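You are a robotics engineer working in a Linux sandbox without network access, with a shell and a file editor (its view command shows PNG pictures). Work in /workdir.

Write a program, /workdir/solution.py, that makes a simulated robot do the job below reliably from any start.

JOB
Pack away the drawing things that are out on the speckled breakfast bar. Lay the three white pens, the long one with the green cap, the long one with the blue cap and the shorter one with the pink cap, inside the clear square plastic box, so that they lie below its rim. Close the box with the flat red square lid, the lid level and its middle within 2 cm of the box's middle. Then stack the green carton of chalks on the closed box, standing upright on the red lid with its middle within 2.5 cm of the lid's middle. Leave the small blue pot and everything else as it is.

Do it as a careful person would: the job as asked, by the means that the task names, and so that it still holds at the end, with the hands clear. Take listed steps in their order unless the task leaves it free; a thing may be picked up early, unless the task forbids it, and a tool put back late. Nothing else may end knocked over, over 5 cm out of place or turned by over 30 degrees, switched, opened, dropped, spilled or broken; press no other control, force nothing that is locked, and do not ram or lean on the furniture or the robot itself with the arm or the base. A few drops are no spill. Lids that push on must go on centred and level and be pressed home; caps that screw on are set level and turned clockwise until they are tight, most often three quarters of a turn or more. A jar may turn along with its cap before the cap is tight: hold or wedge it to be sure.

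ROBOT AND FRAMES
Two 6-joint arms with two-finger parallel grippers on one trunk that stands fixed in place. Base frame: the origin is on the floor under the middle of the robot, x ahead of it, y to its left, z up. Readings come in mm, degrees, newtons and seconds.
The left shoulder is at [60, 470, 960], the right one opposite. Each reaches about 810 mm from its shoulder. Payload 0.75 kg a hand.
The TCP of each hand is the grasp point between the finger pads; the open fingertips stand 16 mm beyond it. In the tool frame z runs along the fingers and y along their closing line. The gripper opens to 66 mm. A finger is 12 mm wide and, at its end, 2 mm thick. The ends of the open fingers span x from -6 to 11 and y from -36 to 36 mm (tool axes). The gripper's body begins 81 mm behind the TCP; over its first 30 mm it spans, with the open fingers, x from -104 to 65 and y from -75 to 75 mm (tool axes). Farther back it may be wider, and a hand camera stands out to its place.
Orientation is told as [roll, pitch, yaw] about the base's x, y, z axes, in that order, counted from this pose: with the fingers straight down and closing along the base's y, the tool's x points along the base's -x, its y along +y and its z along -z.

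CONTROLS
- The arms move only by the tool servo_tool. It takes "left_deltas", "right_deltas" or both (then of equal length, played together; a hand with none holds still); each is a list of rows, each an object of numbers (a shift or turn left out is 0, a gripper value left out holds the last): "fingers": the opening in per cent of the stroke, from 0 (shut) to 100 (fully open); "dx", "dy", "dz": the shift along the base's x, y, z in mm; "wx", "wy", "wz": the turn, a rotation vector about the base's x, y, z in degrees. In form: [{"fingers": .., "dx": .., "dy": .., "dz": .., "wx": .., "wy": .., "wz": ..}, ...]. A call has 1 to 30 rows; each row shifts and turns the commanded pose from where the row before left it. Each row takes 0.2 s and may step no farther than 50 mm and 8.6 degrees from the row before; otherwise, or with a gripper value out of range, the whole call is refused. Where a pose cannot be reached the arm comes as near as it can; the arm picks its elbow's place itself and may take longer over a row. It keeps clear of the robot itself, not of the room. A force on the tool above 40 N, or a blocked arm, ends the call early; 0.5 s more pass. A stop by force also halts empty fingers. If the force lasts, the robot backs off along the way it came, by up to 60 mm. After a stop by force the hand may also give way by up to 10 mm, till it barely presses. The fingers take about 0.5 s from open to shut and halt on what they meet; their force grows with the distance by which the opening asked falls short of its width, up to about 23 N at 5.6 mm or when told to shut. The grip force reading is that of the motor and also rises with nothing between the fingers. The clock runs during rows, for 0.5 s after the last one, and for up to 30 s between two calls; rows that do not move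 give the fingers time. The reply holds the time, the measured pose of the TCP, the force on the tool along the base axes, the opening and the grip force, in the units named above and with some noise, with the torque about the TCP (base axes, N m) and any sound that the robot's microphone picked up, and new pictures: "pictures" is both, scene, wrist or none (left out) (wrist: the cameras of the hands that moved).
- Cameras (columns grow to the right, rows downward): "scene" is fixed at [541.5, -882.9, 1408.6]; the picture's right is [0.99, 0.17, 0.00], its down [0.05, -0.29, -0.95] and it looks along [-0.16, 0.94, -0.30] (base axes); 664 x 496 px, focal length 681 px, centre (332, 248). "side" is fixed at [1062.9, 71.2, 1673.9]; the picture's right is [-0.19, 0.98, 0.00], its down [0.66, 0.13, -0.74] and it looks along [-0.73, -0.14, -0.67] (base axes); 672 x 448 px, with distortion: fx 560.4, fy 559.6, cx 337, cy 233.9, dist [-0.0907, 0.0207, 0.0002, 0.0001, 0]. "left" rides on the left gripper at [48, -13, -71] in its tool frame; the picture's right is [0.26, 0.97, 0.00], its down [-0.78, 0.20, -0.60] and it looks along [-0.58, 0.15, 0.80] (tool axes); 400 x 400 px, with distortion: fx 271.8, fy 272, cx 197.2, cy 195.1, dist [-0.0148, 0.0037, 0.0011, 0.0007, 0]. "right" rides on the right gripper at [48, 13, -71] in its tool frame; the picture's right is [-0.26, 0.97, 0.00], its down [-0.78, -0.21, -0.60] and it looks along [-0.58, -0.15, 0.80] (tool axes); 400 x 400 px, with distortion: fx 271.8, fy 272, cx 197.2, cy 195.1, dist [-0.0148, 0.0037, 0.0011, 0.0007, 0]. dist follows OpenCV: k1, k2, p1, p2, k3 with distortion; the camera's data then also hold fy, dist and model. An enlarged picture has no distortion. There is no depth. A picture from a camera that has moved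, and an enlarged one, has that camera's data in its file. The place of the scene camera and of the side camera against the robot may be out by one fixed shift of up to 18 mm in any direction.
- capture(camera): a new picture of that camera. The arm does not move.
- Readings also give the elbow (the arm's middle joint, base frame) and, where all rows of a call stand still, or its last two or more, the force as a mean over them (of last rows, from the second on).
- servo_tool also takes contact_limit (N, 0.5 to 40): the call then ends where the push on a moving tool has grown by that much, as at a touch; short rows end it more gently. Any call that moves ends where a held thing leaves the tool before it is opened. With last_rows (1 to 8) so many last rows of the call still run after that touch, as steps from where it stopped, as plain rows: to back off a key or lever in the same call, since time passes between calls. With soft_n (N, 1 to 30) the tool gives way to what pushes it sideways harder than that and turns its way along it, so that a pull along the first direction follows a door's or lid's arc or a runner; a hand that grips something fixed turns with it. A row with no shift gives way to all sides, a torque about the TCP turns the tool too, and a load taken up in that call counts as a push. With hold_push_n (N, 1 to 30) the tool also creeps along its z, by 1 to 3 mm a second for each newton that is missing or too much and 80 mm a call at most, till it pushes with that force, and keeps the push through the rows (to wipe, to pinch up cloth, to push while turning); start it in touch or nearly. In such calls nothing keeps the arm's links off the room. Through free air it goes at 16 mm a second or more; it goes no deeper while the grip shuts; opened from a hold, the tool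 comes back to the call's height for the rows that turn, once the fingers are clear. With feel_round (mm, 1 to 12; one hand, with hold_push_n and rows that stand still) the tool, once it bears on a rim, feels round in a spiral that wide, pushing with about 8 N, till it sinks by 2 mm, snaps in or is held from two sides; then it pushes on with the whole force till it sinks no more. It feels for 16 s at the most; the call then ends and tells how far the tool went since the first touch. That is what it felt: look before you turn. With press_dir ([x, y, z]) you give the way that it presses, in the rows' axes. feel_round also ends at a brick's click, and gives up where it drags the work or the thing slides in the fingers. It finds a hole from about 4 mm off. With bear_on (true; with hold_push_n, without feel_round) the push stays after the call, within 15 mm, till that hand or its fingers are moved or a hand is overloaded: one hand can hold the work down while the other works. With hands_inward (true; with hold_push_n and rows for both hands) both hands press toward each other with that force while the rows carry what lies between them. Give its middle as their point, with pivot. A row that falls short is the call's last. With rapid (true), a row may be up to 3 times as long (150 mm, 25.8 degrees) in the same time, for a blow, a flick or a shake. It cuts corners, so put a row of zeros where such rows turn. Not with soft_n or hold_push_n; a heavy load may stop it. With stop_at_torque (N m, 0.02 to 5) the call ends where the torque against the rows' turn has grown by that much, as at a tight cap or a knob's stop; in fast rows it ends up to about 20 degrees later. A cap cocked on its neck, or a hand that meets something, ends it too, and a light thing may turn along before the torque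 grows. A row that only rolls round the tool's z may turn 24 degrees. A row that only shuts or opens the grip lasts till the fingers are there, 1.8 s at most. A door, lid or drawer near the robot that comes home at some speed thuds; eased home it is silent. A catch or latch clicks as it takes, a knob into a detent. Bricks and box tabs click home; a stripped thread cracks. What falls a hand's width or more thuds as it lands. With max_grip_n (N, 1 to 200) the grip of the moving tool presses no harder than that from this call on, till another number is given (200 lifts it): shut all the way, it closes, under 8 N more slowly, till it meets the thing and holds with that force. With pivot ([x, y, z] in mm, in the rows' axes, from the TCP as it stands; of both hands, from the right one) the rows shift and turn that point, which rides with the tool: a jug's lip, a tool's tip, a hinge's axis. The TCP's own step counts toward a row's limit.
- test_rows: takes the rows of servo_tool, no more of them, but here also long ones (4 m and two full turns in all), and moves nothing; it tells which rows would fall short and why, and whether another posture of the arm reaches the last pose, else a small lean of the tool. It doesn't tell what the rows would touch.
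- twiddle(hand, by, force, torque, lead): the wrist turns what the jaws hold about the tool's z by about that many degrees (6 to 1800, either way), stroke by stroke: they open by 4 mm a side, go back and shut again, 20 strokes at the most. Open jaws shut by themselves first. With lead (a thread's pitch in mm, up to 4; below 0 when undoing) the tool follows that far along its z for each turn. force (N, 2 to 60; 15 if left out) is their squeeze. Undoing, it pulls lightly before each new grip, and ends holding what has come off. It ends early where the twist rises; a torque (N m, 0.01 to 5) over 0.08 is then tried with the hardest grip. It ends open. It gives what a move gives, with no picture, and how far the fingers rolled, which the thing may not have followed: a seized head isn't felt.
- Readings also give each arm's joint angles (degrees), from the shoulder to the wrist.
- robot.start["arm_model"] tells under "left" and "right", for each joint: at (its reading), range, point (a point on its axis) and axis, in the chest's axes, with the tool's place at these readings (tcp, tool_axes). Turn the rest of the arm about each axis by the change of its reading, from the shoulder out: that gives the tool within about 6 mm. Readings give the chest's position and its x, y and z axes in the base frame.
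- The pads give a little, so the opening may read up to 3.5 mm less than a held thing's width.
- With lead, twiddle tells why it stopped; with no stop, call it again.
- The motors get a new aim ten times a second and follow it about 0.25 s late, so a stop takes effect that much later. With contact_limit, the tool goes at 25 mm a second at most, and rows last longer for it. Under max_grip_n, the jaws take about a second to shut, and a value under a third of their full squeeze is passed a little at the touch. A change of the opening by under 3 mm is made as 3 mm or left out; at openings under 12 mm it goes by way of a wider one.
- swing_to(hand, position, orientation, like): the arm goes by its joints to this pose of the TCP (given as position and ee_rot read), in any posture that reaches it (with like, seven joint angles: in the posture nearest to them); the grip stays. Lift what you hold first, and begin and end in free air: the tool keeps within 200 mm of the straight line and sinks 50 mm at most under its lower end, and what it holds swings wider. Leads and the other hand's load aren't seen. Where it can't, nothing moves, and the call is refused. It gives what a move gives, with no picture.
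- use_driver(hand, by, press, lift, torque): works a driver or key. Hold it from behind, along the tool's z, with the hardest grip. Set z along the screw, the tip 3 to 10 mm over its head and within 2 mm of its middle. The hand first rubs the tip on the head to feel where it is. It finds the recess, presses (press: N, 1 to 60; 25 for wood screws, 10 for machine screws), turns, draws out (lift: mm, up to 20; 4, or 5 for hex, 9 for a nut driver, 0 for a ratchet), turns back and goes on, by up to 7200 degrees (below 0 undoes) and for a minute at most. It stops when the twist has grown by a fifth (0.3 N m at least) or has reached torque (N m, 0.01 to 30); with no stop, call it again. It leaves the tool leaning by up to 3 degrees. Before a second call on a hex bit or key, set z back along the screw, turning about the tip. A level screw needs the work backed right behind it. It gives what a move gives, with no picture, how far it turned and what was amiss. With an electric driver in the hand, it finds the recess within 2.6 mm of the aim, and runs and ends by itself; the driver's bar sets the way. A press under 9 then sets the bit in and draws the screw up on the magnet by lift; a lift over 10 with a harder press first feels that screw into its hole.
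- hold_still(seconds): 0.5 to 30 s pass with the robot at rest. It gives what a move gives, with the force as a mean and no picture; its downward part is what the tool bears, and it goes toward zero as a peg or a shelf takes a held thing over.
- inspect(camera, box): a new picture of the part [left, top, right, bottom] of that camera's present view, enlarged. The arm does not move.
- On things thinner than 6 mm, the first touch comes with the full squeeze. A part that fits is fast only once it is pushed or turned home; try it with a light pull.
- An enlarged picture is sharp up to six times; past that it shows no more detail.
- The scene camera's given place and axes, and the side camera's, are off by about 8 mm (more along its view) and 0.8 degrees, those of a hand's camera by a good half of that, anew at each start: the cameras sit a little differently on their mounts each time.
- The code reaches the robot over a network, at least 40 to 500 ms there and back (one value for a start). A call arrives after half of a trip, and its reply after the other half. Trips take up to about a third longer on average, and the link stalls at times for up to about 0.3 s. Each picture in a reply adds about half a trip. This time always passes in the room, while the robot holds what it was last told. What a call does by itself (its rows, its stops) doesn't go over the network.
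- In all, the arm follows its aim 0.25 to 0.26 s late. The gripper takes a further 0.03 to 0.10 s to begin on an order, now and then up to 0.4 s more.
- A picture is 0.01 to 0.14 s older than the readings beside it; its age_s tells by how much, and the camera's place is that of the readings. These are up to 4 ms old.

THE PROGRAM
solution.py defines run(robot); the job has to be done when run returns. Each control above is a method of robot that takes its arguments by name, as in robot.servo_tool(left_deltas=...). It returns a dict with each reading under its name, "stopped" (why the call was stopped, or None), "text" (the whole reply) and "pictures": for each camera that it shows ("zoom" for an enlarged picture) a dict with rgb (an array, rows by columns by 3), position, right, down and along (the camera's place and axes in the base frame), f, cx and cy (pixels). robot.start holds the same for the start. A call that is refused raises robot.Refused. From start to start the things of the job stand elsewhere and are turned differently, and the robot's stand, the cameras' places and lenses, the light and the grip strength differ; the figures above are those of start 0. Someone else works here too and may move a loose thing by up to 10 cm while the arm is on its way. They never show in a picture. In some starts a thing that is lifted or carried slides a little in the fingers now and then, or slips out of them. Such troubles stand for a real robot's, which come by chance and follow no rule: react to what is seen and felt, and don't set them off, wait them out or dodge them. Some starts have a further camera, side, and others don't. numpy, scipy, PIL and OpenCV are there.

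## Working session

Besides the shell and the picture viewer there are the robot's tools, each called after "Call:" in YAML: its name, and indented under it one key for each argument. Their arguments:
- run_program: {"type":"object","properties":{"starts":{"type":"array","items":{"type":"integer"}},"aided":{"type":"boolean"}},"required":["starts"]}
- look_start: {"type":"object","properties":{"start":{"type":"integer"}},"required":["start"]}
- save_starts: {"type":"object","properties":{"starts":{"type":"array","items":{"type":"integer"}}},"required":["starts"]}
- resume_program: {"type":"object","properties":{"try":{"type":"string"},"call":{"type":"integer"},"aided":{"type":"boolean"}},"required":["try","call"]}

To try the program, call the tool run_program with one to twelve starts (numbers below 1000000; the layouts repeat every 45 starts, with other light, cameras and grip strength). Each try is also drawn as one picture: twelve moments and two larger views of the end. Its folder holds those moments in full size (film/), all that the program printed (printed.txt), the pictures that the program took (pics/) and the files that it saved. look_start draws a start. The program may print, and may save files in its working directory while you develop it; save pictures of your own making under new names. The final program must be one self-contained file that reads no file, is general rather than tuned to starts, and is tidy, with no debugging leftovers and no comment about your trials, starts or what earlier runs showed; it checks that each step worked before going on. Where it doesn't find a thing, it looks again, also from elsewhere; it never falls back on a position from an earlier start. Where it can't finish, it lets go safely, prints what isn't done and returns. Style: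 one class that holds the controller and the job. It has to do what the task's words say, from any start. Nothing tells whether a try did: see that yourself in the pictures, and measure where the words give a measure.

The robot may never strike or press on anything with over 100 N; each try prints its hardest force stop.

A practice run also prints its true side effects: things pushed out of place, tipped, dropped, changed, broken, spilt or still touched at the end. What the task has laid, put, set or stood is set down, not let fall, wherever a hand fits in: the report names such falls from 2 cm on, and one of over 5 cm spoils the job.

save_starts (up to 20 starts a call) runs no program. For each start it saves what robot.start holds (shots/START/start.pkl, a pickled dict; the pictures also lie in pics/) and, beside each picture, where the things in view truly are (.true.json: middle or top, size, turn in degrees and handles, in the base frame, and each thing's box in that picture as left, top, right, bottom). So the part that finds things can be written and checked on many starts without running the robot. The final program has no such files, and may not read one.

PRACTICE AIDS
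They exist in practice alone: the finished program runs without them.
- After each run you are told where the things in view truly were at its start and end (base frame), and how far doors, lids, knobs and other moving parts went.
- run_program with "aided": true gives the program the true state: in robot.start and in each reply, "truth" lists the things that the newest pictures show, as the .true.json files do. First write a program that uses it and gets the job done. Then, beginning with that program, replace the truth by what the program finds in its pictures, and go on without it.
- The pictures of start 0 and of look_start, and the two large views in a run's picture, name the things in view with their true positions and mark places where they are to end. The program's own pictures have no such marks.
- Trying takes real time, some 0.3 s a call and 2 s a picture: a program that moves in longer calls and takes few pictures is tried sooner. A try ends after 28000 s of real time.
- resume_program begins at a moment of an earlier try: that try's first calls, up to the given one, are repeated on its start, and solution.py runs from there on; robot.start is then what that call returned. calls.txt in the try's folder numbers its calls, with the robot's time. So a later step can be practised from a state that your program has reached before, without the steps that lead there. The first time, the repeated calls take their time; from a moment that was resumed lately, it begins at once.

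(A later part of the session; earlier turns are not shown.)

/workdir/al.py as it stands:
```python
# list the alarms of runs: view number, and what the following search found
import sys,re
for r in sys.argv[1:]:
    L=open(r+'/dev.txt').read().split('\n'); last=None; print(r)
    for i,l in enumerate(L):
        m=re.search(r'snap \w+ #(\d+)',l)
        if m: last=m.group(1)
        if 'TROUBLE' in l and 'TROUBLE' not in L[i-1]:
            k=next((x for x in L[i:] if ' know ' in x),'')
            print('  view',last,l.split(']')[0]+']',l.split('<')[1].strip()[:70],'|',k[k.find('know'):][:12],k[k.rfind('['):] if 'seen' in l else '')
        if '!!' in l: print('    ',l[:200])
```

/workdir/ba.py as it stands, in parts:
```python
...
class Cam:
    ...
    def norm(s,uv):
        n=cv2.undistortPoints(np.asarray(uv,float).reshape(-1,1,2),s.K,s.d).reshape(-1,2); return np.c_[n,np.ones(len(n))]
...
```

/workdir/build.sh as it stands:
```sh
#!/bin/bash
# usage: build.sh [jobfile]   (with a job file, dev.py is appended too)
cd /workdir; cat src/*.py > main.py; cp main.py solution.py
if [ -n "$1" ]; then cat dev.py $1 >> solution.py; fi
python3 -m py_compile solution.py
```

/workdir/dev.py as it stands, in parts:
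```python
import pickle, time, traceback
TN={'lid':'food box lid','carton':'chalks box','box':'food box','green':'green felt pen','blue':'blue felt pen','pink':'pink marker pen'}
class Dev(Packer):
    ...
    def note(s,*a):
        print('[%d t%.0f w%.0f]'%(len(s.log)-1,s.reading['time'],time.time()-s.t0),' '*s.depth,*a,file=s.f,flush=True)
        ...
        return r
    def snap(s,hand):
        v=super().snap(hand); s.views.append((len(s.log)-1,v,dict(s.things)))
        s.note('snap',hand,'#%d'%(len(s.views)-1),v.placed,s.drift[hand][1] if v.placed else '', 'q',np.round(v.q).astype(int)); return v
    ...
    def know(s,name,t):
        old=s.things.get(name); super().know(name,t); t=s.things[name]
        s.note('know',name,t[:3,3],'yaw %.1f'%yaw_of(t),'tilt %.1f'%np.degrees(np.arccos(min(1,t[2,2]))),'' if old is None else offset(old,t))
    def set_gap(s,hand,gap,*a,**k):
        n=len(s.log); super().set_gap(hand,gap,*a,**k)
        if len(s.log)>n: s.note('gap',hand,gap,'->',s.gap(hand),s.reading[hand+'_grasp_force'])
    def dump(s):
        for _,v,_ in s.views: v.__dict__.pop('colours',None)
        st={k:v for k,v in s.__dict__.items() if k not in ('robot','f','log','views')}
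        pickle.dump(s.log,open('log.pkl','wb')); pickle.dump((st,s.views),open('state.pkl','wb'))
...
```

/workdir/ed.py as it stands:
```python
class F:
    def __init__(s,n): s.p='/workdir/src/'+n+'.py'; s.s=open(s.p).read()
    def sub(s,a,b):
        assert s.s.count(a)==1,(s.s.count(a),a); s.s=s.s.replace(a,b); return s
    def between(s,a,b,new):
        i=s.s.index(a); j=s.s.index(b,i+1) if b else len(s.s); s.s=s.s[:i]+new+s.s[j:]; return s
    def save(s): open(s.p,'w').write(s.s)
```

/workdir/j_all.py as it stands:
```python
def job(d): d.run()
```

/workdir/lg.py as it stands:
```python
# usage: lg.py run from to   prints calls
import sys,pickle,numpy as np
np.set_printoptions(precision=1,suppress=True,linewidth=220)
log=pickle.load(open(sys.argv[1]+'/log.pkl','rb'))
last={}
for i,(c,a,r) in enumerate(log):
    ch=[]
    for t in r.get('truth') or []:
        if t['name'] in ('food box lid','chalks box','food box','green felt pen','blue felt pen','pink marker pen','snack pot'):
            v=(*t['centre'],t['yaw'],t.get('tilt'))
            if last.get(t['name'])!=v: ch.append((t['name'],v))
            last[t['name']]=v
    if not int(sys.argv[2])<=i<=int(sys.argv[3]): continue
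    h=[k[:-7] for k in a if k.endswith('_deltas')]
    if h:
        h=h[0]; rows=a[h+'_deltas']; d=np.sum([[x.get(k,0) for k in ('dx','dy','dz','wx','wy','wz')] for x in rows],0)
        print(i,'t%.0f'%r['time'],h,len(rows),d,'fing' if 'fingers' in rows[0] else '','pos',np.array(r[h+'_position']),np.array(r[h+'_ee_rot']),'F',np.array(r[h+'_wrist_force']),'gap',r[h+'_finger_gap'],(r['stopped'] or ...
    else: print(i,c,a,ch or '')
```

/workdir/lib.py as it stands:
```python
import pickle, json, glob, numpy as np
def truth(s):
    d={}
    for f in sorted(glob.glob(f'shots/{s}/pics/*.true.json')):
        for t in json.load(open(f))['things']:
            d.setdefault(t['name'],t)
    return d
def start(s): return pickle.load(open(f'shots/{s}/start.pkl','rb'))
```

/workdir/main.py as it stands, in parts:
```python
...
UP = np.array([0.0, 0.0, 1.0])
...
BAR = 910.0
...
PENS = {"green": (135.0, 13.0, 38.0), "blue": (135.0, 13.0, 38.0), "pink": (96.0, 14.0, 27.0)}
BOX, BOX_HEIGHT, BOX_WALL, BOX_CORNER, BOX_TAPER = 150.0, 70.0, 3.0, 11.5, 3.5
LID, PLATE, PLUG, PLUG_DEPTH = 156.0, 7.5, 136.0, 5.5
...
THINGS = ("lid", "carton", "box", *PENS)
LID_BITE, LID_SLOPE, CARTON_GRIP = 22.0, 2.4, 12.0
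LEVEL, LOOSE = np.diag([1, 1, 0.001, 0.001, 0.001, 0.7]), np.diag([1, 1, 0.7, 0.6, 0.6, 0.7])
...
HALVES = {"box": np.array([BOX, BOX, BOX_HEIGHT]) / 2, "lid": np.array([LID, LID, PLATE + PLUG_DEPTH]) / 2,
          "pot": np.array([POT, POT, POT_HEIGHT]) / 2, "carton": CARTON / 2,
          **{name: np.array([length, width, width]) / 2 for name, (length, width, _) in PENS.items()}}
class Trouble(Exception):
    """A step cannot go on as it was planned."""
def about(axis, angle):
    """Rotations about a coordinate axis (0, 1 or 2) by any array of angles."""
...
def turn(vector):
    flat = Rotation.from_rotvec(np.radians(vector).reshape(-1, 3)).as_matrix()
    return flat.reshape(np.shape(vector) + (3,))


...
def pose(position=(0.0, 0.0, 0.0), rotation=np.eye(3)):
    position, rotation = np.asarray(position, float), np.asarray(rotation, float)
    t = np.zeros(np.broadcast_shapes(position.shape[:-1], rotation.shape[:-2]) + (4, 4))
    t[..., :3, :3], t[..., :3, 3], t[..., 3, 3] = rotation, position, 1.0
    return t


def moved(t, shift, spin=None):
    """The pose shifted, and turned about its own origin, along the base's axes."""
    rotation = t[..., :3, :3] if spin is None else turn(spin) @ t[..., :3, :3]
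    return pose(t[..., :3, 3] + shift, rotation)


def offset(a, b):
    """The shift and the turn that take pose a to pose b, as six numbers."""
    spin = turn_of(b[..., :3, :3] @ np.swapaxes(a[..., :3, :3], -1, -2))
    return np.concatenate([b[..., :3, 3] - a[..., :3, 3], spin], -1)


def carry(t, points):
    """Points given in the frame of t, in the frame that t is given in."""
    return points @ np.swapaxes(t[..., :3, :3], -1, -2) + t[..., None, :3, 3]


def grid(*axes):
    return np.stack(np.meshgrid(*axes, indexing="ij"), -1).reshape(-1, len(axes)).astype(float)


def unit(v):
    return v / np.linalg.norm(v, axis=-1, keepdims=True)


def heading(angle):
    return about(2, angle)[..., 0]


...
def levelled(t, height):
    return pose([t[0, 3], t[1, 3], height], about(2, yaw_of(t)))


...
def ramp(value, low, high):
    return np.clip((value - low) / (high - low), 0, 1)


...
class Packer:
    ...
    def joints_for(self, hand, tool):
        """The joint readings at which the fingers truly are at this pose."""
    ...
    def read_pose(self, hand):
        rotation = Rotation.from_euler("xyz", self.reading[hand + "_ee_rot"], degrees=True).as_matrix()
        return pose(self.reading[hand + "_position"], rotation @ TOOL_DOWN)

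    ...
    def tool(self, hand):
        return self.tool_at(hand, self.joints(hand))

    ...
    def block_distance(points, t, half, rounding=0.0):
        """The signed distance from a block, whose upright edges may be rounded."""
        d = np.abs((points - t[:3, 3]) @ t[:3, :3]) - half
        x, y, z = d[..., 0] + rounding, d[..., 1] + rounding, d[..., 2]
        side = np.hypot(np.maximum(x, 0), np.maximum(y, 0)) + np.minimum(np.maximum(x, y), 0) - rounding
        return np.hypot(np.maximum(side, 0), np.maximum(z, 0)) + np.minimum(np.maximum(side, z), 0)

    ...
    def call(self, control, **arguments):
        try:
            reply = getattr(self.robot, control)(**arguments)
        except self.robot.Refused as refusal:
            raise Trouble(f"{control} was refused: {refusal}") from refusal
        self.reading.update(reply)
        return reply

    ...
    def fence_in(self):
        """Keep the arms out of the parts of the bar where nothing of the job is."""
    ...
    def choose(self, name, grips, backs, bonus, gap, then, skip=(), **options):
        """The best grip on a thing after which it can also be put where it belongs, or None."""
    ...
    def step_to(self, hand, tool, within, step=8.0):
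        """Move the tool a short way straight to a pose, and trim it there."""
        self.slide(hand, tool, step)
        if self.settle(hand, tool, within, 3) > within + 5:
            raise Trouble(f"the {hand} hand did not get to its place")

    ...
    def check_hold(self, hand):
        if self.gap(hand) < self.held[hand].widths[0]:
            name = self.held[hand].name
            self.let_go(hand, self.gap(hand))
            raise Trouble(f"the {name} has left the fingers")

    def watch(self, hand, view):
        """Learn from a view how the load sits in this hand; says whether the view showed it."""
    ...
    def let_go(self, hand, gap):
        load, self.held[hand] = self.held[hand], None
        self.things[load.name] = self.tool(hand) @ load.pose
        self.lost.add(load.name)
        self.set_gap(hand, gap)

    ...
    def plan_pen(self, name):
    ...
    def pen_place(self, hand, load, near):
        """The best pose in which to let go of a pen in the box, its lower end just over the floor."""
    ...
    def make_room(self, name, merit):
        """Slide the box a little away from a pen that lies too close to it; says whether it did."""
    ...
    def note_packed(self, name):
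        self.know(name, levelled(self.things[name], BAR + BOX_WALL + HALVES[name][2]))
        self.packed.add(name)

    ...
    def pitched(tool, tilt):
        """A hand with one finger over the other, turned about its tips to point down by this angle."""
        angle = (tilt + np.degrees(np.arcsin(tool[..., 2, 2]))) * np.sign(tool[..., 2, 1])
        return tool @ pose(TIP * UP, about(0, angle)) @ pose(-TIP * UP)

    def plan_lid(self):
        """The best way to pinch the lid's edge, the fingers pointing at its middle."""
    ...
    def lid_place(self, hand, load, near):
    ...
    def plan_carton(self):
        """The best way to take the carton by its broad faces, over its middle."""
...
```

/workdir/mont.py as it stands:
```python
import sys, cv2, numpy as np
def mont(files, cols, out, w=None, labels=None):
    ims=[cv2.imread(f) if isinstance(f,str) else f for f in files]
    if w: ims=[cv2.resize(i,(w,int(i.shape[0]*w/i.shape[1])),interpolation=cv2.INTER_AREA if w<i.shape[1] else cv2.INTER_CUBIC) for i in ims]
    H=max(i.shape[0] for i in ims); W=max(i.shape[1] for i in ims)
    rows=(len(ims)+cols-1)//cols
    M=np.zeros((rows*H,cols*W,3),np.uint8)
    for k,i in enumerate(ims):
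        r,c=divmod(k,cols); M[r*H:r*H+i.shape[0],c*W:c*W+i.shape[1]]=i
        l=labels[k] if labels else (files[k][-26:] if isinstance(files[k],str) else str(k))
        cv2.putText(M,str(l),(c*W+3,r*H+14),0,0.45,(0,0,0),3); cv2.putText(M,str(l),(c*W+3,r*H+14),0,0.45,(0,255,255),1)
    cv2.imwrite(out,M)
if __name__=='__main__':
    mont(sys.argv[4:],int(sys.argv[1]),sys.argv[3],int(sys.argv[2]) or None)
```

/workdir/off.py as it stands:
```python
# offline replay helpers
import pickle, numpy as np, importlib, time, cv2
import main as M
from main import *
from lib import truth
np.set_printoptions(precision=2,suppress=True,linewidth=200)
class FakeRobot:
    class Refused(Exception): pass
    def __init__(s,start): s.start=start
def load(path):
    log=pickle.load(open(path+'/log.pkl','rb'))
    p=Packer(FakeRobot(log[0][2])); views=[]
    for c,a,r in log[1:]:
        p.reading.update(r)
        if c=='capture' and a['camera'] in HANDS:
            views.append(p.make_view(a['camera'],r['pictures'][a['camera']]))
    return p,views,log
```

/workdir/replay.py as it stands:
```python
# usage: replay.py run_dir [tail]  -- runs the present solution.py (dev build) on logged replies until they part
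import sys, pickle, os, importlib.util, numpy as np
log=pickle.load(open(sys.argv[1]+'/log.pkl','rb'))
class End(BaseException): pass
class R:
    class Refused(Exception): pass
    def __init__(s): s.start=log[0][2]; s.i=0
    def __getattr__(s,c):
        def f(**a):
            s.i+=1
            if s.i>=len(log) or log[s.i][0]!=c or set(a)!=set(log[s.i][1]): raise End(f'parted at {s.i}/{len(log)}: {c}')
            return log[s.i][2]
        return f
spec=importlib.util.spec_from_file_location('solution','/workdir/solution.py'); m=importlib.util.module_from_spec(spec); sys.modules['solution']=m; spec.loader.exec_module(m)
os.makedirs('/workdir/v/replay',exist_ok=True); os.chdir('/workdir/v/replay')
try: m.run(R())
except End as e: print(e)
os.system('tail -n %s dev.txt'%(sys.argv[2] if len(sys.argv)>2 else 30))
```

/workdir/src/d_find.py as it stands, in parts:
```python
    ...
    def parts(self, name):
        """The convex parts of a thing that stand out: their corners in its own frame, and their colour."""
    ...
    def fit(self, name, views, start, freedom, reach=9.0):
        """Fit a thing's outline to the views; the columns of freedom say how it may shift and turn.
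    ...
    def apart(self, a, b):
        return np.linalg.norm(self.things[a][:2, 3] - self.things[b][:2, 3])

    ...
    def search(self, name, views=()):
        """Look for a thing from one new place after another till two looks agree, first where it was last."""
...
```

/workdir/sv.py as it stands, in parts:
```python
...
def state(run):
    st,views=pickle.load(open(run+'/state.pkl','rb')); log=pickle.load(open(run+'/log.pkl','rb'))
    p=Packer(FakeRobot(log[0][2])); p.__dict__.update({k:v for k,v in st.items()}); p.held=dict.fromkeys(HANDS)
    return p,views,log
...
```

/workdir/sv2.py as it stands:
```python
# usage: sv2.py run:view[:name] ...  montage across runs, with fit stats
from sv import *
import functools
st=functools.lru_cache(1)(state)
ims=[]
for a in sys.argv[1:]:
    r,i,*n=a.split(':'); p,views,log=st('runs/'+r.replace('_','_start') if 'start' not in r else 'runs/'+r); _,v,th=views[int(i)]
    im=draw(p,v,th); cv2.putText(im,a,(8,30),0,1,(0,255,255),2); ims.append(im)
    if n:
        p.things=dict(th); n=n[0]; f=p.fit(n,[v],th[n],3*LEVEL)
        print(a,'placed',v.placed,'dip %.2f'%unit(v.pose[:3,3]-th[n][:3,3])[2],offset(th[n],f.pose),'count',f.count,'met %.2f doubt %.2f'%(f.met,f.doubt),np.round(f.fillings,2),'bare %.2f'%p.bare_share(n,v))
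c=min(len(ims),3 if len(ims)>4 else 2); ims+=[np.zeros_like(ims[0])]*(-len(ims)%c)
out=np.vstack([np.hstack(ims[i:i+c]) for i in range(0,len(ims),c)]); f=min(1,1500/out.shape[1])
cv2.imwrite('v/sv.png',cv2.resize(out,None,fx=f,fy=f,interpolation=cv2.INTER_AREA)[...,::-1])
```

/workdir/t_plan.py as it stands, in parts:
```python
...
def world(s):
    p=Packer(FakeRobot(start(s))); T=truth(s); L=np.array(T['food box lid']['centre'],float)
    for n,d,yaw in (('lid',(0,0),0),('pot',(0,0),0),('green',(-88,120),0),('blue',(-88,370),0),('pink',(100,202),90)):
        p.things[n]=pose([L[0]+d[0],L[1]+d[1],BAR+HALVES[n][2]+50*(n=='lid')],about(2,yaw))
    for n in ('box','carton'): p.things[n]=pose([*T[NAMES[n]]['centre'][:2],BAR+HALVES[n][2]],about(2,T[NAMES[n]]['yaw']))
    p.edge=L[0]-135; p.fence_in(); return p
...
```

View /workdir/v/sv.png

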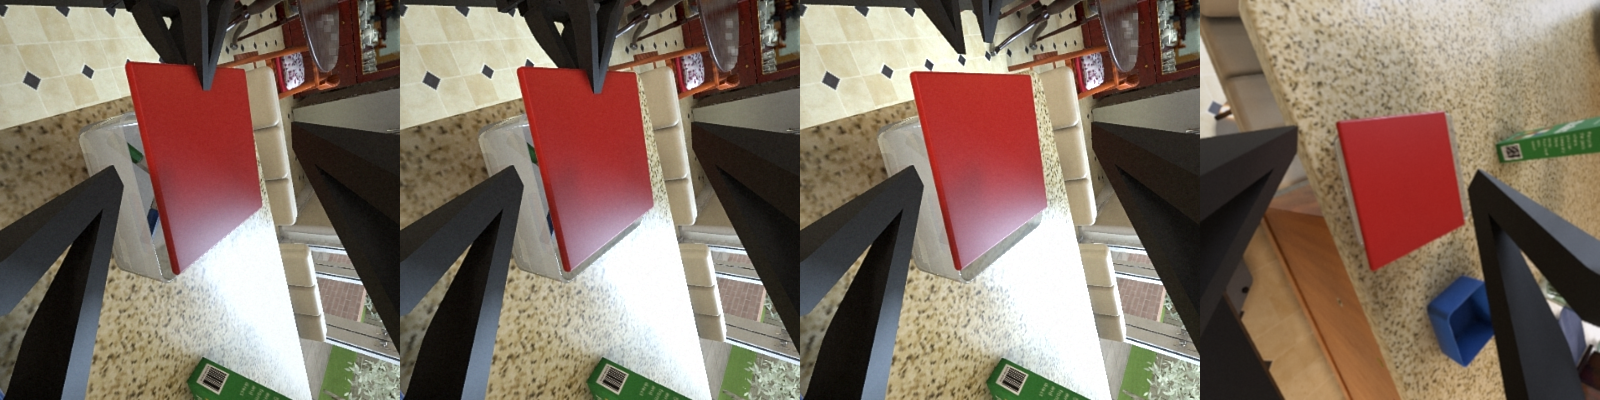

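```bash
cd /workdir; cat > slip.py <<'E'
# believed vs true place of things while they are held / jumps of resting things
from sv import *
import sys
TN={'lid':'food box lid','carton':'chalks box','box':'food box','green':'green felt pen','blue':'blue felt pen','pink':'pink marker pen'}
for run in sys.argv[1:]:
    p,views,log=state(run); T=[]; cur={}; jumps=[]
    for i,(c,a,r) in enumerate(log):
        for t in r.get('truth') or []:
            o=cur.get(t['name'])
            if o and t['name'] in [*TN.values(),'snack pot'] and o['centre'][2]==t['centre'][2] and o['centre'][2] in (916,917,945,966,1000,935) and np.linalg.norm(np.subtract(o['centre'],t['centre']))>24: jumps.append((i,t['name'],np.subtract(t['centre'],o['centre'])[:2].tolist()))
            cur[t['name']]=t
        T.append({t['name']:t for t in r.get('truth') or []})
    first=next(th for i,v,th in views if len(th)>=7)
    ns=[n for n in TN if TN[n] in T[0]]
    A=np.array([T[0][TN[n]]['centre'][:2] for n in ns],float); B=np.array([first[n][:2,3] for n in ns])
    U,S,Vt=np.linalg.svd((B-B.mean(0)).T@(A-A.mean(0))); R=U@Vt; d=B.mean(0)-R@A.mean(0)
    out={}
    for k,(i,v,th) in enumerate(views):
        for n in TN:
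            if n in th and TN[n] in T[i] and abs(th[n][2,3]-first[n][2,3])>24 and not (n=='carton' and abs(th[n][2,3]-1077.5)<1.5):
                t=T[i][TN[n]]; c=np.array(t['centre'],float); c[:2]=R@c[:2]+d
                tilt=np.degrees(np.arccos(abs(th[n][2,0 if n in PENS else 2]).clip(0,1)))
                out.setdefault(n,[]).append('%.0f/%.0f'%(np.linalg.norm(c-th[n][:3,3]),abs(min(t['tilt'],180-t['tilt'])-tilt)))
    print(run[5:],'; '.join(n+' '+' '.join(x) for n,x in out.items()),'JUMPS',jumps)
E
python3 slip.py runs/011_start* runs/012_start{3,7,8,10,13,14} runs/010_start* 2>&1 | cut -c1-420
```

```text
011_start1 green 2/0 2/0; blue 1/0 1/0 1/0 0/0 0/0 JUMPS []
011_start12 green 3/0 2/0; blue 2/0 2/0; pink 2/0 2/0 51/13 51/13; lid 5/1 3/0 1/1 1/1 1/0 1/1 1/0; carton 2/0 2/1 JUMPS []
011_start20 green 0/1 1/0; blue 1/0 1/0; pink 1/0 1/0; lid 4/2 2/0 3/0 4/0 4/0 3/0 1/1 1/0; carton 3/0 2/0 2/1 JUMPS [(59, 'blue felt pen', [39.0, 47.0])]
011_start23 green 1/0 1/0; blue 1/0 2/0; pink 2/0 2/0 21/16; lid 4/2 3/0 1/0 1/1; carton 5/1 3/1 JUMPS []
011_start29 green 2/0 2/1; blue 2/4 2/3 11/4; pink 2/0 2/0; lid 3/2 5/1 1/0 1/0; carton 7/1 4/2 JUMPS []
011_start9 green 1/0 1/0; blue 3/0 3/0; pink 1/1 1/0 9/18; lid 5/1 1/0 1/0 2/0 2/0; carton 1/0 1/2 JUMPS []
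012_start3 green 2/0 2/0; blue 3/0 2/0; pink 3/0 3/0; lid 7/1 4/0 1/1 2/0; carton 5/0 4/2 JUMPS []
012_start7 green 1/0 1/0; blue 2/0 2/0; pink 1/0 1/0; lid 4/1 2/0 2/0 3/0; carton 2/1 1/2 1/0 JUMPS []
012_start8 green 2/1 2/1; blue 2/0 2/0; pink 0/0 1/0 53/17 53/17; lid 4/1 2/0 2/0 1/0; carton 3/0 1/2 JUMPS []
012_start10 green 1/0 2/0; blue 11/14 11/15; pink 2/0 1/0 8/17; lid 4/2 2/1 1/0 1/0; carton 3/0 2/3 JUMPS []
012_start13 green 1/0 1/0; blue 2/0 2/0; pink 2/0 2/0; lid 4/2 2/0 2/0 2/1; carton 5/1 2/2 JUMPS []
012_start14 green 2/0 3/0; blue 3/0 3/0; pink 3/0 2/0; lid 4/1 1/0 2/0 2/0; carton 1/0 2/2 JUMPS []
010_start0 green 2/0 2/0 2/0 JUMPS [(40, 'food box', [30.0, 7.0])]
010_start12 green 2/0; blue 1/0; pink 2/1 9/16 9/16 JUMPS []
010_start2 green 1/0; blue 4/0 8/13 8/13; pink 1/1; lid 4/2 3/1 2/1; carton 3/0 2/2 5/0 JUMPS []
010_start23 green 2/0; blue 1/0 0/0 1/0 1/0; pink 2/0 47/18 JUMPS [(59, 'blue felt pen', [51.0, 17.0])]
```

```bash
cd /workdir; cat t_plan.py; cat t_plan3.py; python3 lg.py runs/012_start10 66 92 | cut -c1-260 | grep -v "capture.*} $"
```

```text
from off import *
import sys
from lib import start
NAMES={'lid':'food box lid','carton':'chalks box','box':'food box','green':'green felt pen','blue':'blue felt pen','pink':'pink marker pen'}
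def world(s):
    p=Packer(FakeRobot(start(s))); T=truth(s); L=np.array(T['food box lid']['centre'],float)
    for n,d,yaw in (('lid',(0,0),0),('pot',(0,0),0),('green',(-88,120),0),('blue',(-88,370),0),('pink',(100,202),90)):
        p.things[n]=pose([L[0]+d[0],L[1]+d[1],BAR+HALVES[n][2]+50*(n=='lid')],about(2,yaw))
    for n in ('box','carton'): p.things[n]=pose([*T[NAMES[n]]['centre'][:2],BAR+HALVES[n][2]],about(2,T[NAMES[n]]['yaw']))
    p.edge=L[0]-135; p.fence_in(); return p
def desc(p,plan,**o):
    if not plan: return 'NONE'
    g=p.things[plan.load.name]@np.linalg.inv(plan.load.pose); q=p.joints_for(plan.hand,g)
    return f"{plan.hand[0]} m{plan.merit:.1f} g{plan.gap:.0f} z{np.round(g[:3,2],2)} c{p.clearance(plan.hand,q,plan.gap,[plan.load.name],alone=True,**o)[0]:.0f} q{np.round(q).astype(int)}"
if __name__=='__main__':
  for s in map(int,sys.argv[1:]):
    p=world(s); out=[]
    for n in PENS:
        t=time.time(); plan=p.plan_pen(n); o=f'{s} {n} {desc(p,plan,low=True)}'
        if plan:
            g=p.things[n]@np.linalg.inv(plan.load.pose); pl=p.pen_place(plan.hand,plan.load,p.joints_for(plan.hand,g)); t_=pl.tool@plan.load.pose
            rel=np.linalg.inv(p.things['box'])@t_; o+=f' | place m{pl.merit:.1f} yaw {yaw_of(rel):.0f} {np.round(rel[:3,3])} pitch {57.3*rel[2,0]:.0f}'
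            p.things[n]=pose([*t_[:2,3],920],about(2,yaw_of(t_))); p.packed.add(n)
        if not plan or plan.merit<7 or len(sys.argv)<4: print(o,'%.1fs'%(time.time()-t))
from t_plan import *
for s in map(int,sys.argv[1:]):
    p=world(s)
    for n in PENS: p.things[n]=moved(p.things['box'],-25*UP); p.packed.add(n)
    p.things['lid']=p.seat()
    t=time.time(); plan=p.plan_carton(); o=f'{s} {p.things["carton"][:2,3]} {desc(p,plan)}'
    if plan:
        h=plan.hand
        g=p.things['carton']@np.linalg.inv(plan.load.pose); pl=p.carton_place(plan.hand,plan.load,p.joints_for(plan.hand,g))
        o+=f' | m{pl.merit:.1f} yaw{pl.yaw:.0f} q{np.round(p.joints_for(plan.hand,pl.tool)).astype(int)}'
    print(o,'%.1fs'%(time.time()-t))
66 t156 right 4 [  6.4   3.4 -20.9  -0.    0.1   0.1]  pos [290.3  70.3 950.5] [  3.6 -33.8   0.4] F [1.  5.3 6.2] gap 27.1  [] 
68 t157 right 4 [  9.    1.4 -16.8  -0.1   0.1   0.1]  pos [298.1  72.1 934. ] [  3.7 -33.8   0.4] F [0.5 5.2 6.7] gap 27.1  [] 
69 t158 right 2 [0. 0. 0. 0. 0. 0.] fing pos [298.5  71.9 933.2] [  3.6 -33.9   0.4] F [ -3.8 -14.3   2.7] gap 11.6  [] [('blue felt pen', (313.0, 71.0, 917.0, 90.0, 90))]
70 t161 right 10 [-25.5  -4.5  83.5   3.   -0.2   0.3]  pos [276.9  68.2 988. ] [  3.7 -33.4   0.4] F [ 1.9  0.8 -7.9] gap 11.6  [] [('blue felt pen', (290.0, 69.0, 960.0, 91.0, 75))]
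71 t166 right 20 [  66.4 -141.    63.8  -17.3   11.6   75.9]  pos [ 343.3  -69.1 1066.2] [  2.2 -14.3  77.4] F [12.1 16.5  5.3] gap 11.6  [] [('blue felt pen', (340.0, -56.0, 1044.0, 166.0, 63))]
73 t168 right 8 [  3.7   5.  -56.7  -1.1   0.8   0.7]  pos [ 344.6  -68.6 1025.1] [  2.1 -14.4  78.3] F [3.4 5.2 6.9] gap 11.6  [] [('blue felt pen', (342.0, -55.0, 1003.0, 166.0, 63))]
74 t169 right 2 [-1.5  1.6 -8.3 -0.8  0.7 -0.3]  pos [ 344.5  -67.9 1017.7] [  2.7 -13.6  77.7] F [3.8 2.  7.6] gap 11.6  [] [('blue felt pen', (341.0, -55.0, 995.0, 166.0, 62))]
76 t172 right 8 [ -2.2   0.6 -47.6   0.4  -0.4   1.3]  pos [342.  -67.9 970.2] [  2.4 -14.3  78.8] F [2.6 2.  7.9] gap 11.6  [] [('blue felt pen', (340.0, -54.0, 949.0, 166.0, 65))]
77 t173 right 4 [  0.9  -0.2 -20.1  -0.2   0.1   0.1]  pos [342.6 -66.8 951.8] [  2.4 -14.1  79.2] F [3.4 3.5 7.9] gap 11.6  [] [('green felt pen', (341.0, -55.0, 920.0, 76.0, 90)), ('food box', (343.0, -52.0, 945.0, 122.0, 0)), ('blue felt pen', (342.0, -51.0
78 t174 right 2 [0. 0. 0. 0. 0. 0.] fing pos [342.4 -67.4 949.5] [  2.2 -14.   79.3] F [2.6 3.9 6.2] gap 21.4  [] [('blue felt pen', (342.0, -52.0, 933.0, 167.0, 87))]
79 t178 right 14 [  2.4  -2.9 123.3   0.7  -0.4  -2.4]  pos [ 343.2  -70.1 1067.5] [  2.2 -14.2  77.3] F [-13.3 -15.5 -10.8] gap 21.4  [] [('blue felt pen', (342.0, -52.0, 933.0, 167.0, 90))]
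80 t179 right 2 [0. 0. 0. 0. 0. 0.] fing pos [ 343.5  -70.2 1067.7] [  2.1 -14.2  77. ] F [-10.  -12.1  -7.9] gap 66.0  [] 
82 t183 right 15 [ -4.3 -36.4  38.3 -12.5  39.6 -51.3]  pos [ 340.3 -105.3 1106.6] [20.9 18.4 22.4] F [-17.7 -14.7 -12.8] gap 66.0  [] 
84 t189 right 21 [ 158.5   -8.3 -121.7  -17.5   -6.1 -103.9]  pos [ 495.3 -114.6  983.3] [  7.7  10.3 -85.3] F [-19.3 -14.2  -5.3] gap 66.0  [] 
86 t191 right 2 [0. 0. 0. 0. 0. 0.] fing pos [ 496.2 -114.5  983.5] [  7.9  10.5 -85.4] F [-8.8 -6.1 -1.5] gap 27.1  [] 
87 t192 right 4 [ -2.    2.1 -26.1  -0.4   0.8   0.7]  pos [ 496.8 -112.6  961.5] [  8.   10.6 -85.2] F [5.5 3.3 6.9] gap 27.1  [] 
89 t194 right 3 [-0.6 -3.7 49.2  1.6 -2.  -0.6]  pos [ 494.2 -114.9  984.5] [  7.6  10.6 -85.2] F [-4.4 -2.5 -9.7] gap 27.1  [] 
90 t197 right 12 [  8.2  49.8 169.3  21.  -30.5 -23.7]  pos [ 506.9  -58.8 1160.8] [ 39.7  32.6 -98.5] F [14.7 18.4 11.6] gap 27.1  [] 
91 t198 right 2 [0. 0. 0. 0. 0. 0.] fing pos [ 507.6  -58.8 1159.6] [ 39.8  32.7 -98.4] F [15.7 19.2 13.2] gap 66.0  [] 
```

```bash
cd /workdir; cat > /tmp/e1.py <<'E'
import sys; sys.path.insert(0,'/workdir')
from ed import F
F('d_find').sub('''            green = ramp(''','''            red = ramp(a + 0.8 * np.minimum(b, 0), 0.06, 0.9)
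            green = ramp(''').sub('''"red": ramp(a + 0.8 * np.minimum(b, 0), 0.1, 0.9),''','''"red": red / np.maximum(cv2.dilate(red, np.ones((9, 9), np.uint8)), 0.25),''').save()
f=F('e_job')
f.sub('''    def push(self, spot, direction, distance, depth, name, **options):
        """Push an upright face along a direction, the fingertips reaching down past a spot on its upper edge."""
''','''    def plan_push(self, spot, direction, distance, depth, **options):
        """How best to push an upright face, the fingertips reaching down past a spot on its upper edge."""
''').sub('''                plans.append((plan.merit, hand, gap, plan.tool))
        merit, hand, gap, start = max(plans, key=lambda plan: plan[0])
        if not np.isfinite(merit):
            raise Trouble("no hand can push there")
''','''                plans.append(Record(merit=plan.merit, hand=hand, gap=gap, start=plan.tool, run=run, depth=depth))
        return max(plans, key=lambda plan: plan.merit)

    def push(self, plan, name):
        if not np.isfinite(plan.merit):
            raise Trouble(f"no hand can push the {name}")
        hand, start, run, direction = plan.hand, plan.start, plan.run, unit(plan.run)
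''').sub('''        self.set_gap(hand, gap)
        self.way_out[hand] = self.tool(hand)
        self.step_to(hand, moved(start, (depth + 6) * UP), 2.0, 12)''','''        self.set_gap(hand, plan.gap)
        self.way_out[hand] = self.tool(hand)
        self.step_to(hand, moved(start, (plan.depth + 6) * UP), 2.0, 12)''')
f.sub('''                if plan and plan.merit > merit + 2:
                    options.append((plan.merit - 0.03 * distance, distance, direction))
        if options:
            _, distance, direction = max(options, key=lambda option: option[0])
            self.push(box[:3, 3] + (BOX / 2 - BOX_WALL) * direction + BOX_HEIGHT / 2 * UP, direction, distance, 16, "box", inside=True)
            self.box_pushed += distance * direction
            self.know("box", moved(box, distance * direction))
''','''                rim = box[:3, 3] + (BOX / 2 - BOX_WALL) * direction + BOX_HEIGHT / 2 * UP
                push = self.plan_push(rim, direction, distance, 16, inside=True)
                if plan and plan.merit > merit + 2 and np.isfinite(push.merit):
                    options.append((plan.merit - 0.03 * distance, distance * direction, push))
        if options:
            _, shift, push = max(options, key=lambda option: option[0])
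            self.push(push, "box")
            self.box_pushed += shift
            self.know("box", moved(box, shift))
''').save()
F('f_lid').sub('''self.push(spot, direction, distance, 12, "lid", skip=["lid"])''','''self.push(self.plan_push(spot, direction, distance, 12, skip=["lid"]), "lid")''').save()
E
python3 /tmp/e1.py; sed -i "s/    def snap(s,hand):/    def snap(s,hand):\n        for _,o,_ in s.views[:-6]: o.__dict__.pop('colours',None)/" dev.py; ./build.sh j_all.py
cat > t_dist.py <<'E'
# random displacement of one thing, then the whole plan sequence
from t_plan import *
def surface(p,n,t): return carry(t,grid(*[np.linspace(-h,h,2+int(h/5)) for h in HALVES[n]]))
def displace(p,n,rng):
    for _ in range(200):
        d=rng.uniform(25,100)*heading(rng.uniform(0,360)); grp=['lid','pot'] if n=='lid' else [n]
        new={m:moved(p.things[m],d) for m in grp}
        if new[n][0,3]<p.edge+{'box':62,'lid':60,'carton':50}.get(n,45): continue
        ok=True
        for m in grp:
            P=surface(p,m,new[m])
            for o,t in p.things.items():
                if o not in grp:
                    tt=t.copy(); h=HALVES[o]+[0,0,200]
                    if p.block_distance(P,tt,h).min()<10: ok=False
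        if ok: p.things.update(new); return d
def whole(p):
    out=[]; p.push=lambda *a:out.append('push'); p.search=lambda *a:None
    for n in PENS:
        plan=p.plan_pen(n)
        if (not plan or plan.merit<3) and p.make_room(n,plan.merit if plan else -np.inf): plan=p.plan_pen(n)
        out.append(f'{n} '+(f'{plan.merit:.0f}' if plan else 'NONE'))
        if plan:
            g=p.things[n]@np.linalg.inv(plan.load.pose); pl=p.pen_place(plan.hand,plan.load,p.joints_for(plan.hand,g)); p.things[n]=pl.tool@plan.load.pose
        else: p.things[n]=p.things['box']
        p.note_packed(n)
    plan=p.plan_lid(); out.append('lid '+(f'{plan.merit:.0f}' if plan else 'NONE'))
    if plan:
        g=p.things['lid']@np.linalg.inv(plan.load.pose); pl=p.lid_place(plan.hand,plan.load,p.joints_for(plan.hand,g))
        p.things['lid']=p.pitched(pl.tool,LID_SLOPE-1)@plan.load.pose
        seat=p.seat(); sh=offset(p.things['lid'],seat)[:3]@seat[:3,:3]; ax=np.abs(sh[:2]).argmax(); d=np.sign(sh[ax])*seat[:3,ax]
        pu=p.plan_push(np.r_[(p.things['lid'][:3,3]-LID/2*d)[:2],BAR+BOX_HEIGHT+13],d,abs(sh[ax]),12,skip=['lid'])
        out.append('seat '+(f'{pu.merit:.0f}' if np.isfinite(pu.merit) else 'NONE'))
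    p.things['lid']=p.seat()
    plan=p.plan_carton(); out.append('carton '+(f'{plan.merit:.0f}' if plan else 'NONE'))
    return out
def case(k):
    rng=np.random.default_rng(k); s=k%30; p=world(s); n=THINGS[(k//30+k)%6]; d=displace(p,n,rng) if k>=30 else None
    if k>=30 and n=='lid': p.fence_in()
    return p,s,n,d
if __name__=='__main__':
    ks=range(int(sys.argv[1]),int(sys.argv[2])) if len(sys.argv)==3 else map(int,sys.argv[2:])
    for k in ks:
        p,s,n,d=case(k); print(k,s,n,None if d is None else np.round(d[:2]),', '.join(whole(p)),flush=True)
E
(OMP_NUM_THREADS=1 timeout 560 python3 t_dist.py 0 105 > v/d1.txt 2>&1 &  OMP_NUM_THREADS=1 timeout 560 python3 t_dist.py 105 210 > v/d2.txt 2>&1; wait); wc -l v/d[12].txt; grep -h NONE v/d[12].txt; tail -2 v/d1.txt
```

```text
   83 v/d1.txt
   85 v/d2.txt
  168 total
42 12 carton [-33.  11.] green 13, blue 13, pink NONE, lid 13, seat 16, carton 16
118 28 carton [ 88. -36.] green 13, blue 11, pink 12, lid 14, seat 16, carton NONE
141 21 carton [80. -1.] green 13, blue 12, pink 10, lid 14, seat 16, carton NONE
147 27 carton [ 20. -97.] green 13, blue 9, pink 14, lid 13, seat 16, carton NONE
158 8 carton [ 18. -96.] green 13, blue 13, pink 9, lid 13, seat 16, carton NONE
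170 20 carton [ 81. -22.] green 12, blue 14, pink 10, lid 14, seat 16, carton NONE
81 21 pink [14. 56.] green 13, blue 12, pink 5, lid 14, seat 16, carton 12
82 22 lid [ 61. -79.] green 11, blue 14, pink 9, lid 10, seat 16, carton 14
```

```bash
cd /workdir; cat > /tmp/e1.py <<'E'
import sys; sys.path.insert(0,'/workdir')
from ed import F
F('b_kin').sub('''            raise Trouble(f"the {hand} arm was stopped on its way")''','''            self.check_hold()
            raise Trouble(f"the {hand} arm was stopped on its way")''').save()
f=F('e_job').between('''    def check_hold(self''','''    def watch(''','''    def check_hold(self):
        for hand, load in self.held.items():
            if load and self.gap(hand) < load.widths[0]:
                self.let_go(hand, self.gap(hand))
                self.way_out[hand] = moved(self.tool(hand), 0.5 * load.plan.back + 25 * UP) if self.way_out[hand] is None else self.way_out[hand]
                raise Trouble(f"the {load.name} has left the fingers")

''')
f.s=f.s.replace('''                self.way_out[hand] = moved(self.tool(hand), 0.5 * load.plan.back + 25 * UP) if self.way_out[hand] is None else self.way_out[hand]
''','')
f.s=f.s.replace('self.check_hold(hand)','self.check_hold()'); f.save()
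for n in ('f_lid','g_carton'):
    f=F(n); f.s=f.s.replace('self.check_hold(hand)','self.check_hold()'); f.save()
F('d_find').between('''        if name == "carton":
            guesses =''','''    def know(self''','''        freedom = 10 * (LOOSE if name == "lid" else LEVEL)
        spins = {"carton": about(2, [0, 60, 120]), "lid": turn(18 * heading([0, 90, 180, 270]))}.get(name, [])
        others = (self.fit(name, views, guess @ pose(rotation=spin), 3 * freedom, 27.0).pose
                  for guess in guesses for spin in spins)
        if name in self.things and name not in PENS:
            last = self.things[name]
            guesses.append(last if name == "lid" else levelled(last, heights[np.abs(heights - last[2, 3]).argmin()]))
        fits = []
        for starts in (guesses, others):
            if not any(f.met > 0.8 for f in fits):
                fits += [self.fit(name, views, start, freedom) for start in starts]
                fits = [f for f in fits if f.good and f.doubt < 2.5 and len(f.fillings) == len(self.parts(name))]
        if fits:
            self.know(name, max(fits, key=lambda f: f.met * f.filling).pose)
        return bool(fits)

''').sub('''                self.search(name)
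''','''                self.search(name)
                if "pot" in self.things:
                    self.fence_in()
''').save()
F('f_lid').sub('''        return self.choose("lid", grips, -55 * toward @ lid[:3, :3].T, bonus, 32.0, self.lid_place, enough=12.0,
                           skip=["pot"])''','''        return self.choose("lid", grips, -55 * toward @ lid[:3, :3].T, bonus, 32.0, self.lid_place, enough=12.0,
                           skip=["pot"] * bool(self.apart("lid", "pot") < 3))''').save()
E
python3 /tmp/e1.py; grep -n "def fence_in" -A10 src/d_find.py
```

```text
383:    def fence_in(self):
384-        """Keep the arms out of the parts of the bar where nothing of the job is."""
385-        x, y = np.array([t[:2, 3] for t in self.things.values()]).T
386-        back = self.things["pot"][0, 3] + 135
387-        behind = y[x > back - 110]
388-        side = min(behind.min(initial=np.inf), self.things["box"][1, 3]) - 95
389-        self.fences = {"back": (pose([back + 400, side - 400, 1200]), [400, 400, 400]),
390-                       "right": (pose([self.edge + 440, y.min() - 700, 1000]), [400, 400, 180])}
391-
```

```bash
cd /workdir; cat > /tmp/e1.py <<'E'
import sys; sys.path.insert(0,'/workdir')
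from ed import F
F('d_find').between('''    def fence_in(self):''',None,'''    def fence_in(self):
        """Keep the arms out of the parts of the bar where nothing of the job has been."""
        self.been += [self.things[name][:2, 3] for name in ("pot", "box", "carton", *PENS)]
        x, y = np.array(self.been).T
        back = x[0] + 135
        side = y[x > back - 110].min(initial=y[1]) - 95
        self.fences = {"back": (pose([back + 400, side - 400, 1200]), [400, 400, 400]),
                       "right": (pose([self.edge + 440, y.min() - 700, 1000]), [400, 400, 180])}

''').save()
F('a_head').sub('''        self.fences = {}
''','''        self.fences, self.been = {}, []

''').save()
E
python3 /tmp/e1.py; sed -i 's/    if k>=30 and n==.lid.: p.fence_in()/    p.fence_in()/' t_dist.py
cat > j_fault.py <<'E'
import os
FAULTS={
 1:{'green':('drop',25),'lid':('drop',20),'carton':('drop',12)},
 4:{'blue':('drop',130),'lid':('drop',130),'carton':('move',-40,60)},
 5:{'pink':('drop',130),'lid':('drop',200),'carton':('slide',8,8)},
 6:{'green':('move',50,-20),'box':('move',-30,45),'lid':('move',30,-50),'carton':('drop',100)},
 11:{'blue':('slide',10,15),'lid':('slide',8,10),'pink':('move',30,50)},
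 15:{'green':('drop',200),'lid':('drop',300),'carton':('drop',330)},
}
def job(d):
    s=int(os.getcwd().split('start')[-1]) if 'start' in os.getcwd() else int(os.environ.get('S',0)); F=dict(FAULTS.get(s,{})); way={}
    send,take=d.send,d.take
    def my_send(hand,poses,**o):
        load=d.held[hand]
        if load and F.get(load.name,[0])[0]=='drop':
            P=np.array([d.command[hand],*poses])[:,:3,3]; L=way.get(load.name,0)+np.cumsum(np.linalg.norm(np.diff(P,axis=0),axis=1)); way[load.name]=L[-1]
            if L[-1]>F[load.name][1]:
                n=int(np.argmax(L>F[load.name][1]))+1; F.pop(load.name); send(hand,poses[:n],**o); d.note('FAULT drop',load.name)
                d.call('servo_tool',**{hand+'_deltas':[{'fingers':100. if load.name!='green' else 50.},{'dx':0.},{'dx':0.}]})
                d.call('servo_tool',**{hand+'_deltas':[{'dz':0. if load.name in PENS else 0.}]})
                d.command[hand],d.slack[hand]=d.read_pose(hand),np.zeros(6); load.widths=(99,99)
                return False
        return send(hand,poses,**o)
    def my_take(plan,*a,**k):
        n=plan.load.name
        h=take(plan,*a,**k)
        if F.get(n,[0])[0]=='slide':
            _,sh,an=F.pop(n); d.note('FAULT slide',n); t=pose([sh*(n in PENS),0,sh*(n not in PENS)],about(1,an)); d.held[h].pose=t@d.held[h].pose; plan.load.pose=t@plan.load.pose
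        if n in PENS and F.get('box',[0])[0]=='move': shift('box')
        return h
    def shift(n):
        _,x,y=F.pop(n); d.note('FAULT move',n)
        for m in ([n,'pot'] if n=='lid' else [n]): d.things[m]=moved(d.things[m],[x,y,0])
    def planner(f,fixed):
        def g(*a):
            n=fixed or a[0]
            if F.get(n,[0])[0]=='move': shift(n)
            return f(*a)
        return g
    d.send,d.take=my_send,my_take
    d.plan_pen,d.plan_lid,d.plan_carton=planner(d.plan_pen,None),planner(d.plan_lid,'lid'),planner(d.plan_carton,'carton')
    d.run()
E
./build.sh j_fault.py; S=99 python3 replay.py runs/012_start3 3; python3 t_dist.py x 147 158 42
```

```text
147 27 carton [ 20. -97.] green 13, blue 9, pink 14, lid 13, seat 16, carton 17
158 8 carton [ 18. -96.] green 13, blue 13, pink 9, lid 13, seat 16, carton 14
42 12 carton [-33.  11.] green 13, blue 13, pink NONE, lid 13, seat 16, carton 16Traceback (most recent call last):
  File "/workdir/solution.py", line 1764, in run
    try: job(d)
         ~~~^^^
  File "/workdir/solution.py", line 1808, in job
    d.run()
    ~~~~~^^
  File "/workdir/solution.py", line 1706, in run
    if self.work():
       ~~~~~~~~~^^
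  File "/workdir/solution.py", line 1686, in work
    self.stack_carton()
    ~~~~~~~~~~~~~~~~~^^
  File "/workdir/solution.py", line 1753, in f
    try: r=getattr(Packer,name)(s,*a,**k)
           ~~~~~~~~~~~~~~~~~~~~^^^^^^^^^^
  File "/workdir/solution.py", line 1649, in stack_carton
    self.lower(hand, "lid", lambda: self.carton_on_lid(load, place.yaw), (10,))
    ~~~~~~~~~~^^^^^^^^^^^^^^^^^^^^^^^^^^^^^^^^^^^^^^^^^^^^^^^^^^^^^^^^^^^^^^^^^
  File "/workdir/solution.py", line 1753, in f
    try: r=getattr(Packer,name)(s,*a,**k)
           ~~~~~~~~~~~~~~~~~~~~^^^^^^^^^^
  File "/workdir/solution.py", line 1322, in lower
    self.step_to(hand, moved(goal(), height * UP), 1.2 if height == heights[-1] else 3.0)
    ~~~~~~~~~~~~^^^^^^^^^^^^^^^^^^^^^^^^^^^^^^^^^^^^^^^^^^^^^^^^^^^^^^^^^^^^^^^^^^^^^^^^^
  File "/workdir/solution.py", line 1259, in step_to
    if self.settle(hand, tool, within, 3) > within + 5:
       ~~~~~~~~~~~^^^^^^^^^^^^^^^^^^^^^^^
  File "/workdir/solution.py", line 1739, in settle
    n=len(s.log); m0=offset(s.tool(hand),tool); r=super().settle(hand,tool,*a,**k); s.note('settle',hand,m0,'->',offset(s.tool(hand),tool),len(s.log)-n); return r
                                                  ~~~~~~~~~~~~~~^^^^^^^^^^^^^^^^^^
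  File "/workdir/solution.py", line 442, in settle
    self.follow(hand, self.joints_for(hand, tool), step=10)
    ~~~~~~~~~~~^^^^^^^^^^^^^^^^^^^^^^^^^^^^^^^^^^^^^^^^^^^^
  File "/workdir/solution.py", line 429, in follow
    if not self.send(hand, poses + [last]):
           ~~~~~~~~~^^^^^^^^^^^^^^^^^^^^^^
  File "/workdir/solution.py", line 1789, in my_send
    return send(hand,poses,**o)
  File "/workdir/solution.py", line 394, in send
    reply = self.call("servo_tool", **{hand + "_deltas": rows}, **options)
  File "/workdir/solution.py", line 1730, in call
    r=super().call(control,**a); s.log.append((control,a,r))
  File "/workdir/solution.py", line 382, in call
    reply = getattr(self.robot, control)(**arguments)
  File "/workdir/replay.py", line 11, in f
    if s.i>=len(log) or log[s.i][0]!=c or set(a)!=set(log[s.i][1]): raise End(f'parted at {s.i}/{len(log)}: {c}')
                                                                    ^^^^^^^^^^^^^^^^^^^^^^^^^^^^^^^^^^^^^^^^^^^^^
End: parted at 169/179: servo_tool

During handling of the above exception, another exception occurred:

Traceback (most recent call last):
  File "/workdir/replay.py", line 16, in <module>
    try: m.run(R())
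         ~~~~~^^^^^
  File "/workdir/solution.py", line 1766, in run
    finally: d.dump()
             ~~~~~~^^
  File "/workdir/solution.py", line 1749, in dump
    pickle.dump(s.log,open('log.pkl','wb')); pickle.dump((st,s.views),open('state.pkl','wb'))
                                             ~~~~~~~~~~~^^^^^^^^^^^^^^^^^^^^^^^^^^^^^^^^^^^^^
AttributeError: Can't get local object 'job.<locals>.my_send'
```

```bash
cd /workdir; sed -i "s/if k not in ('robot','f','log','views')}/if k not in ('robot','f','log','views') and not callable(v)}/" dev.py; ./build.sh j_fault.py
```

```text
(no output)
```

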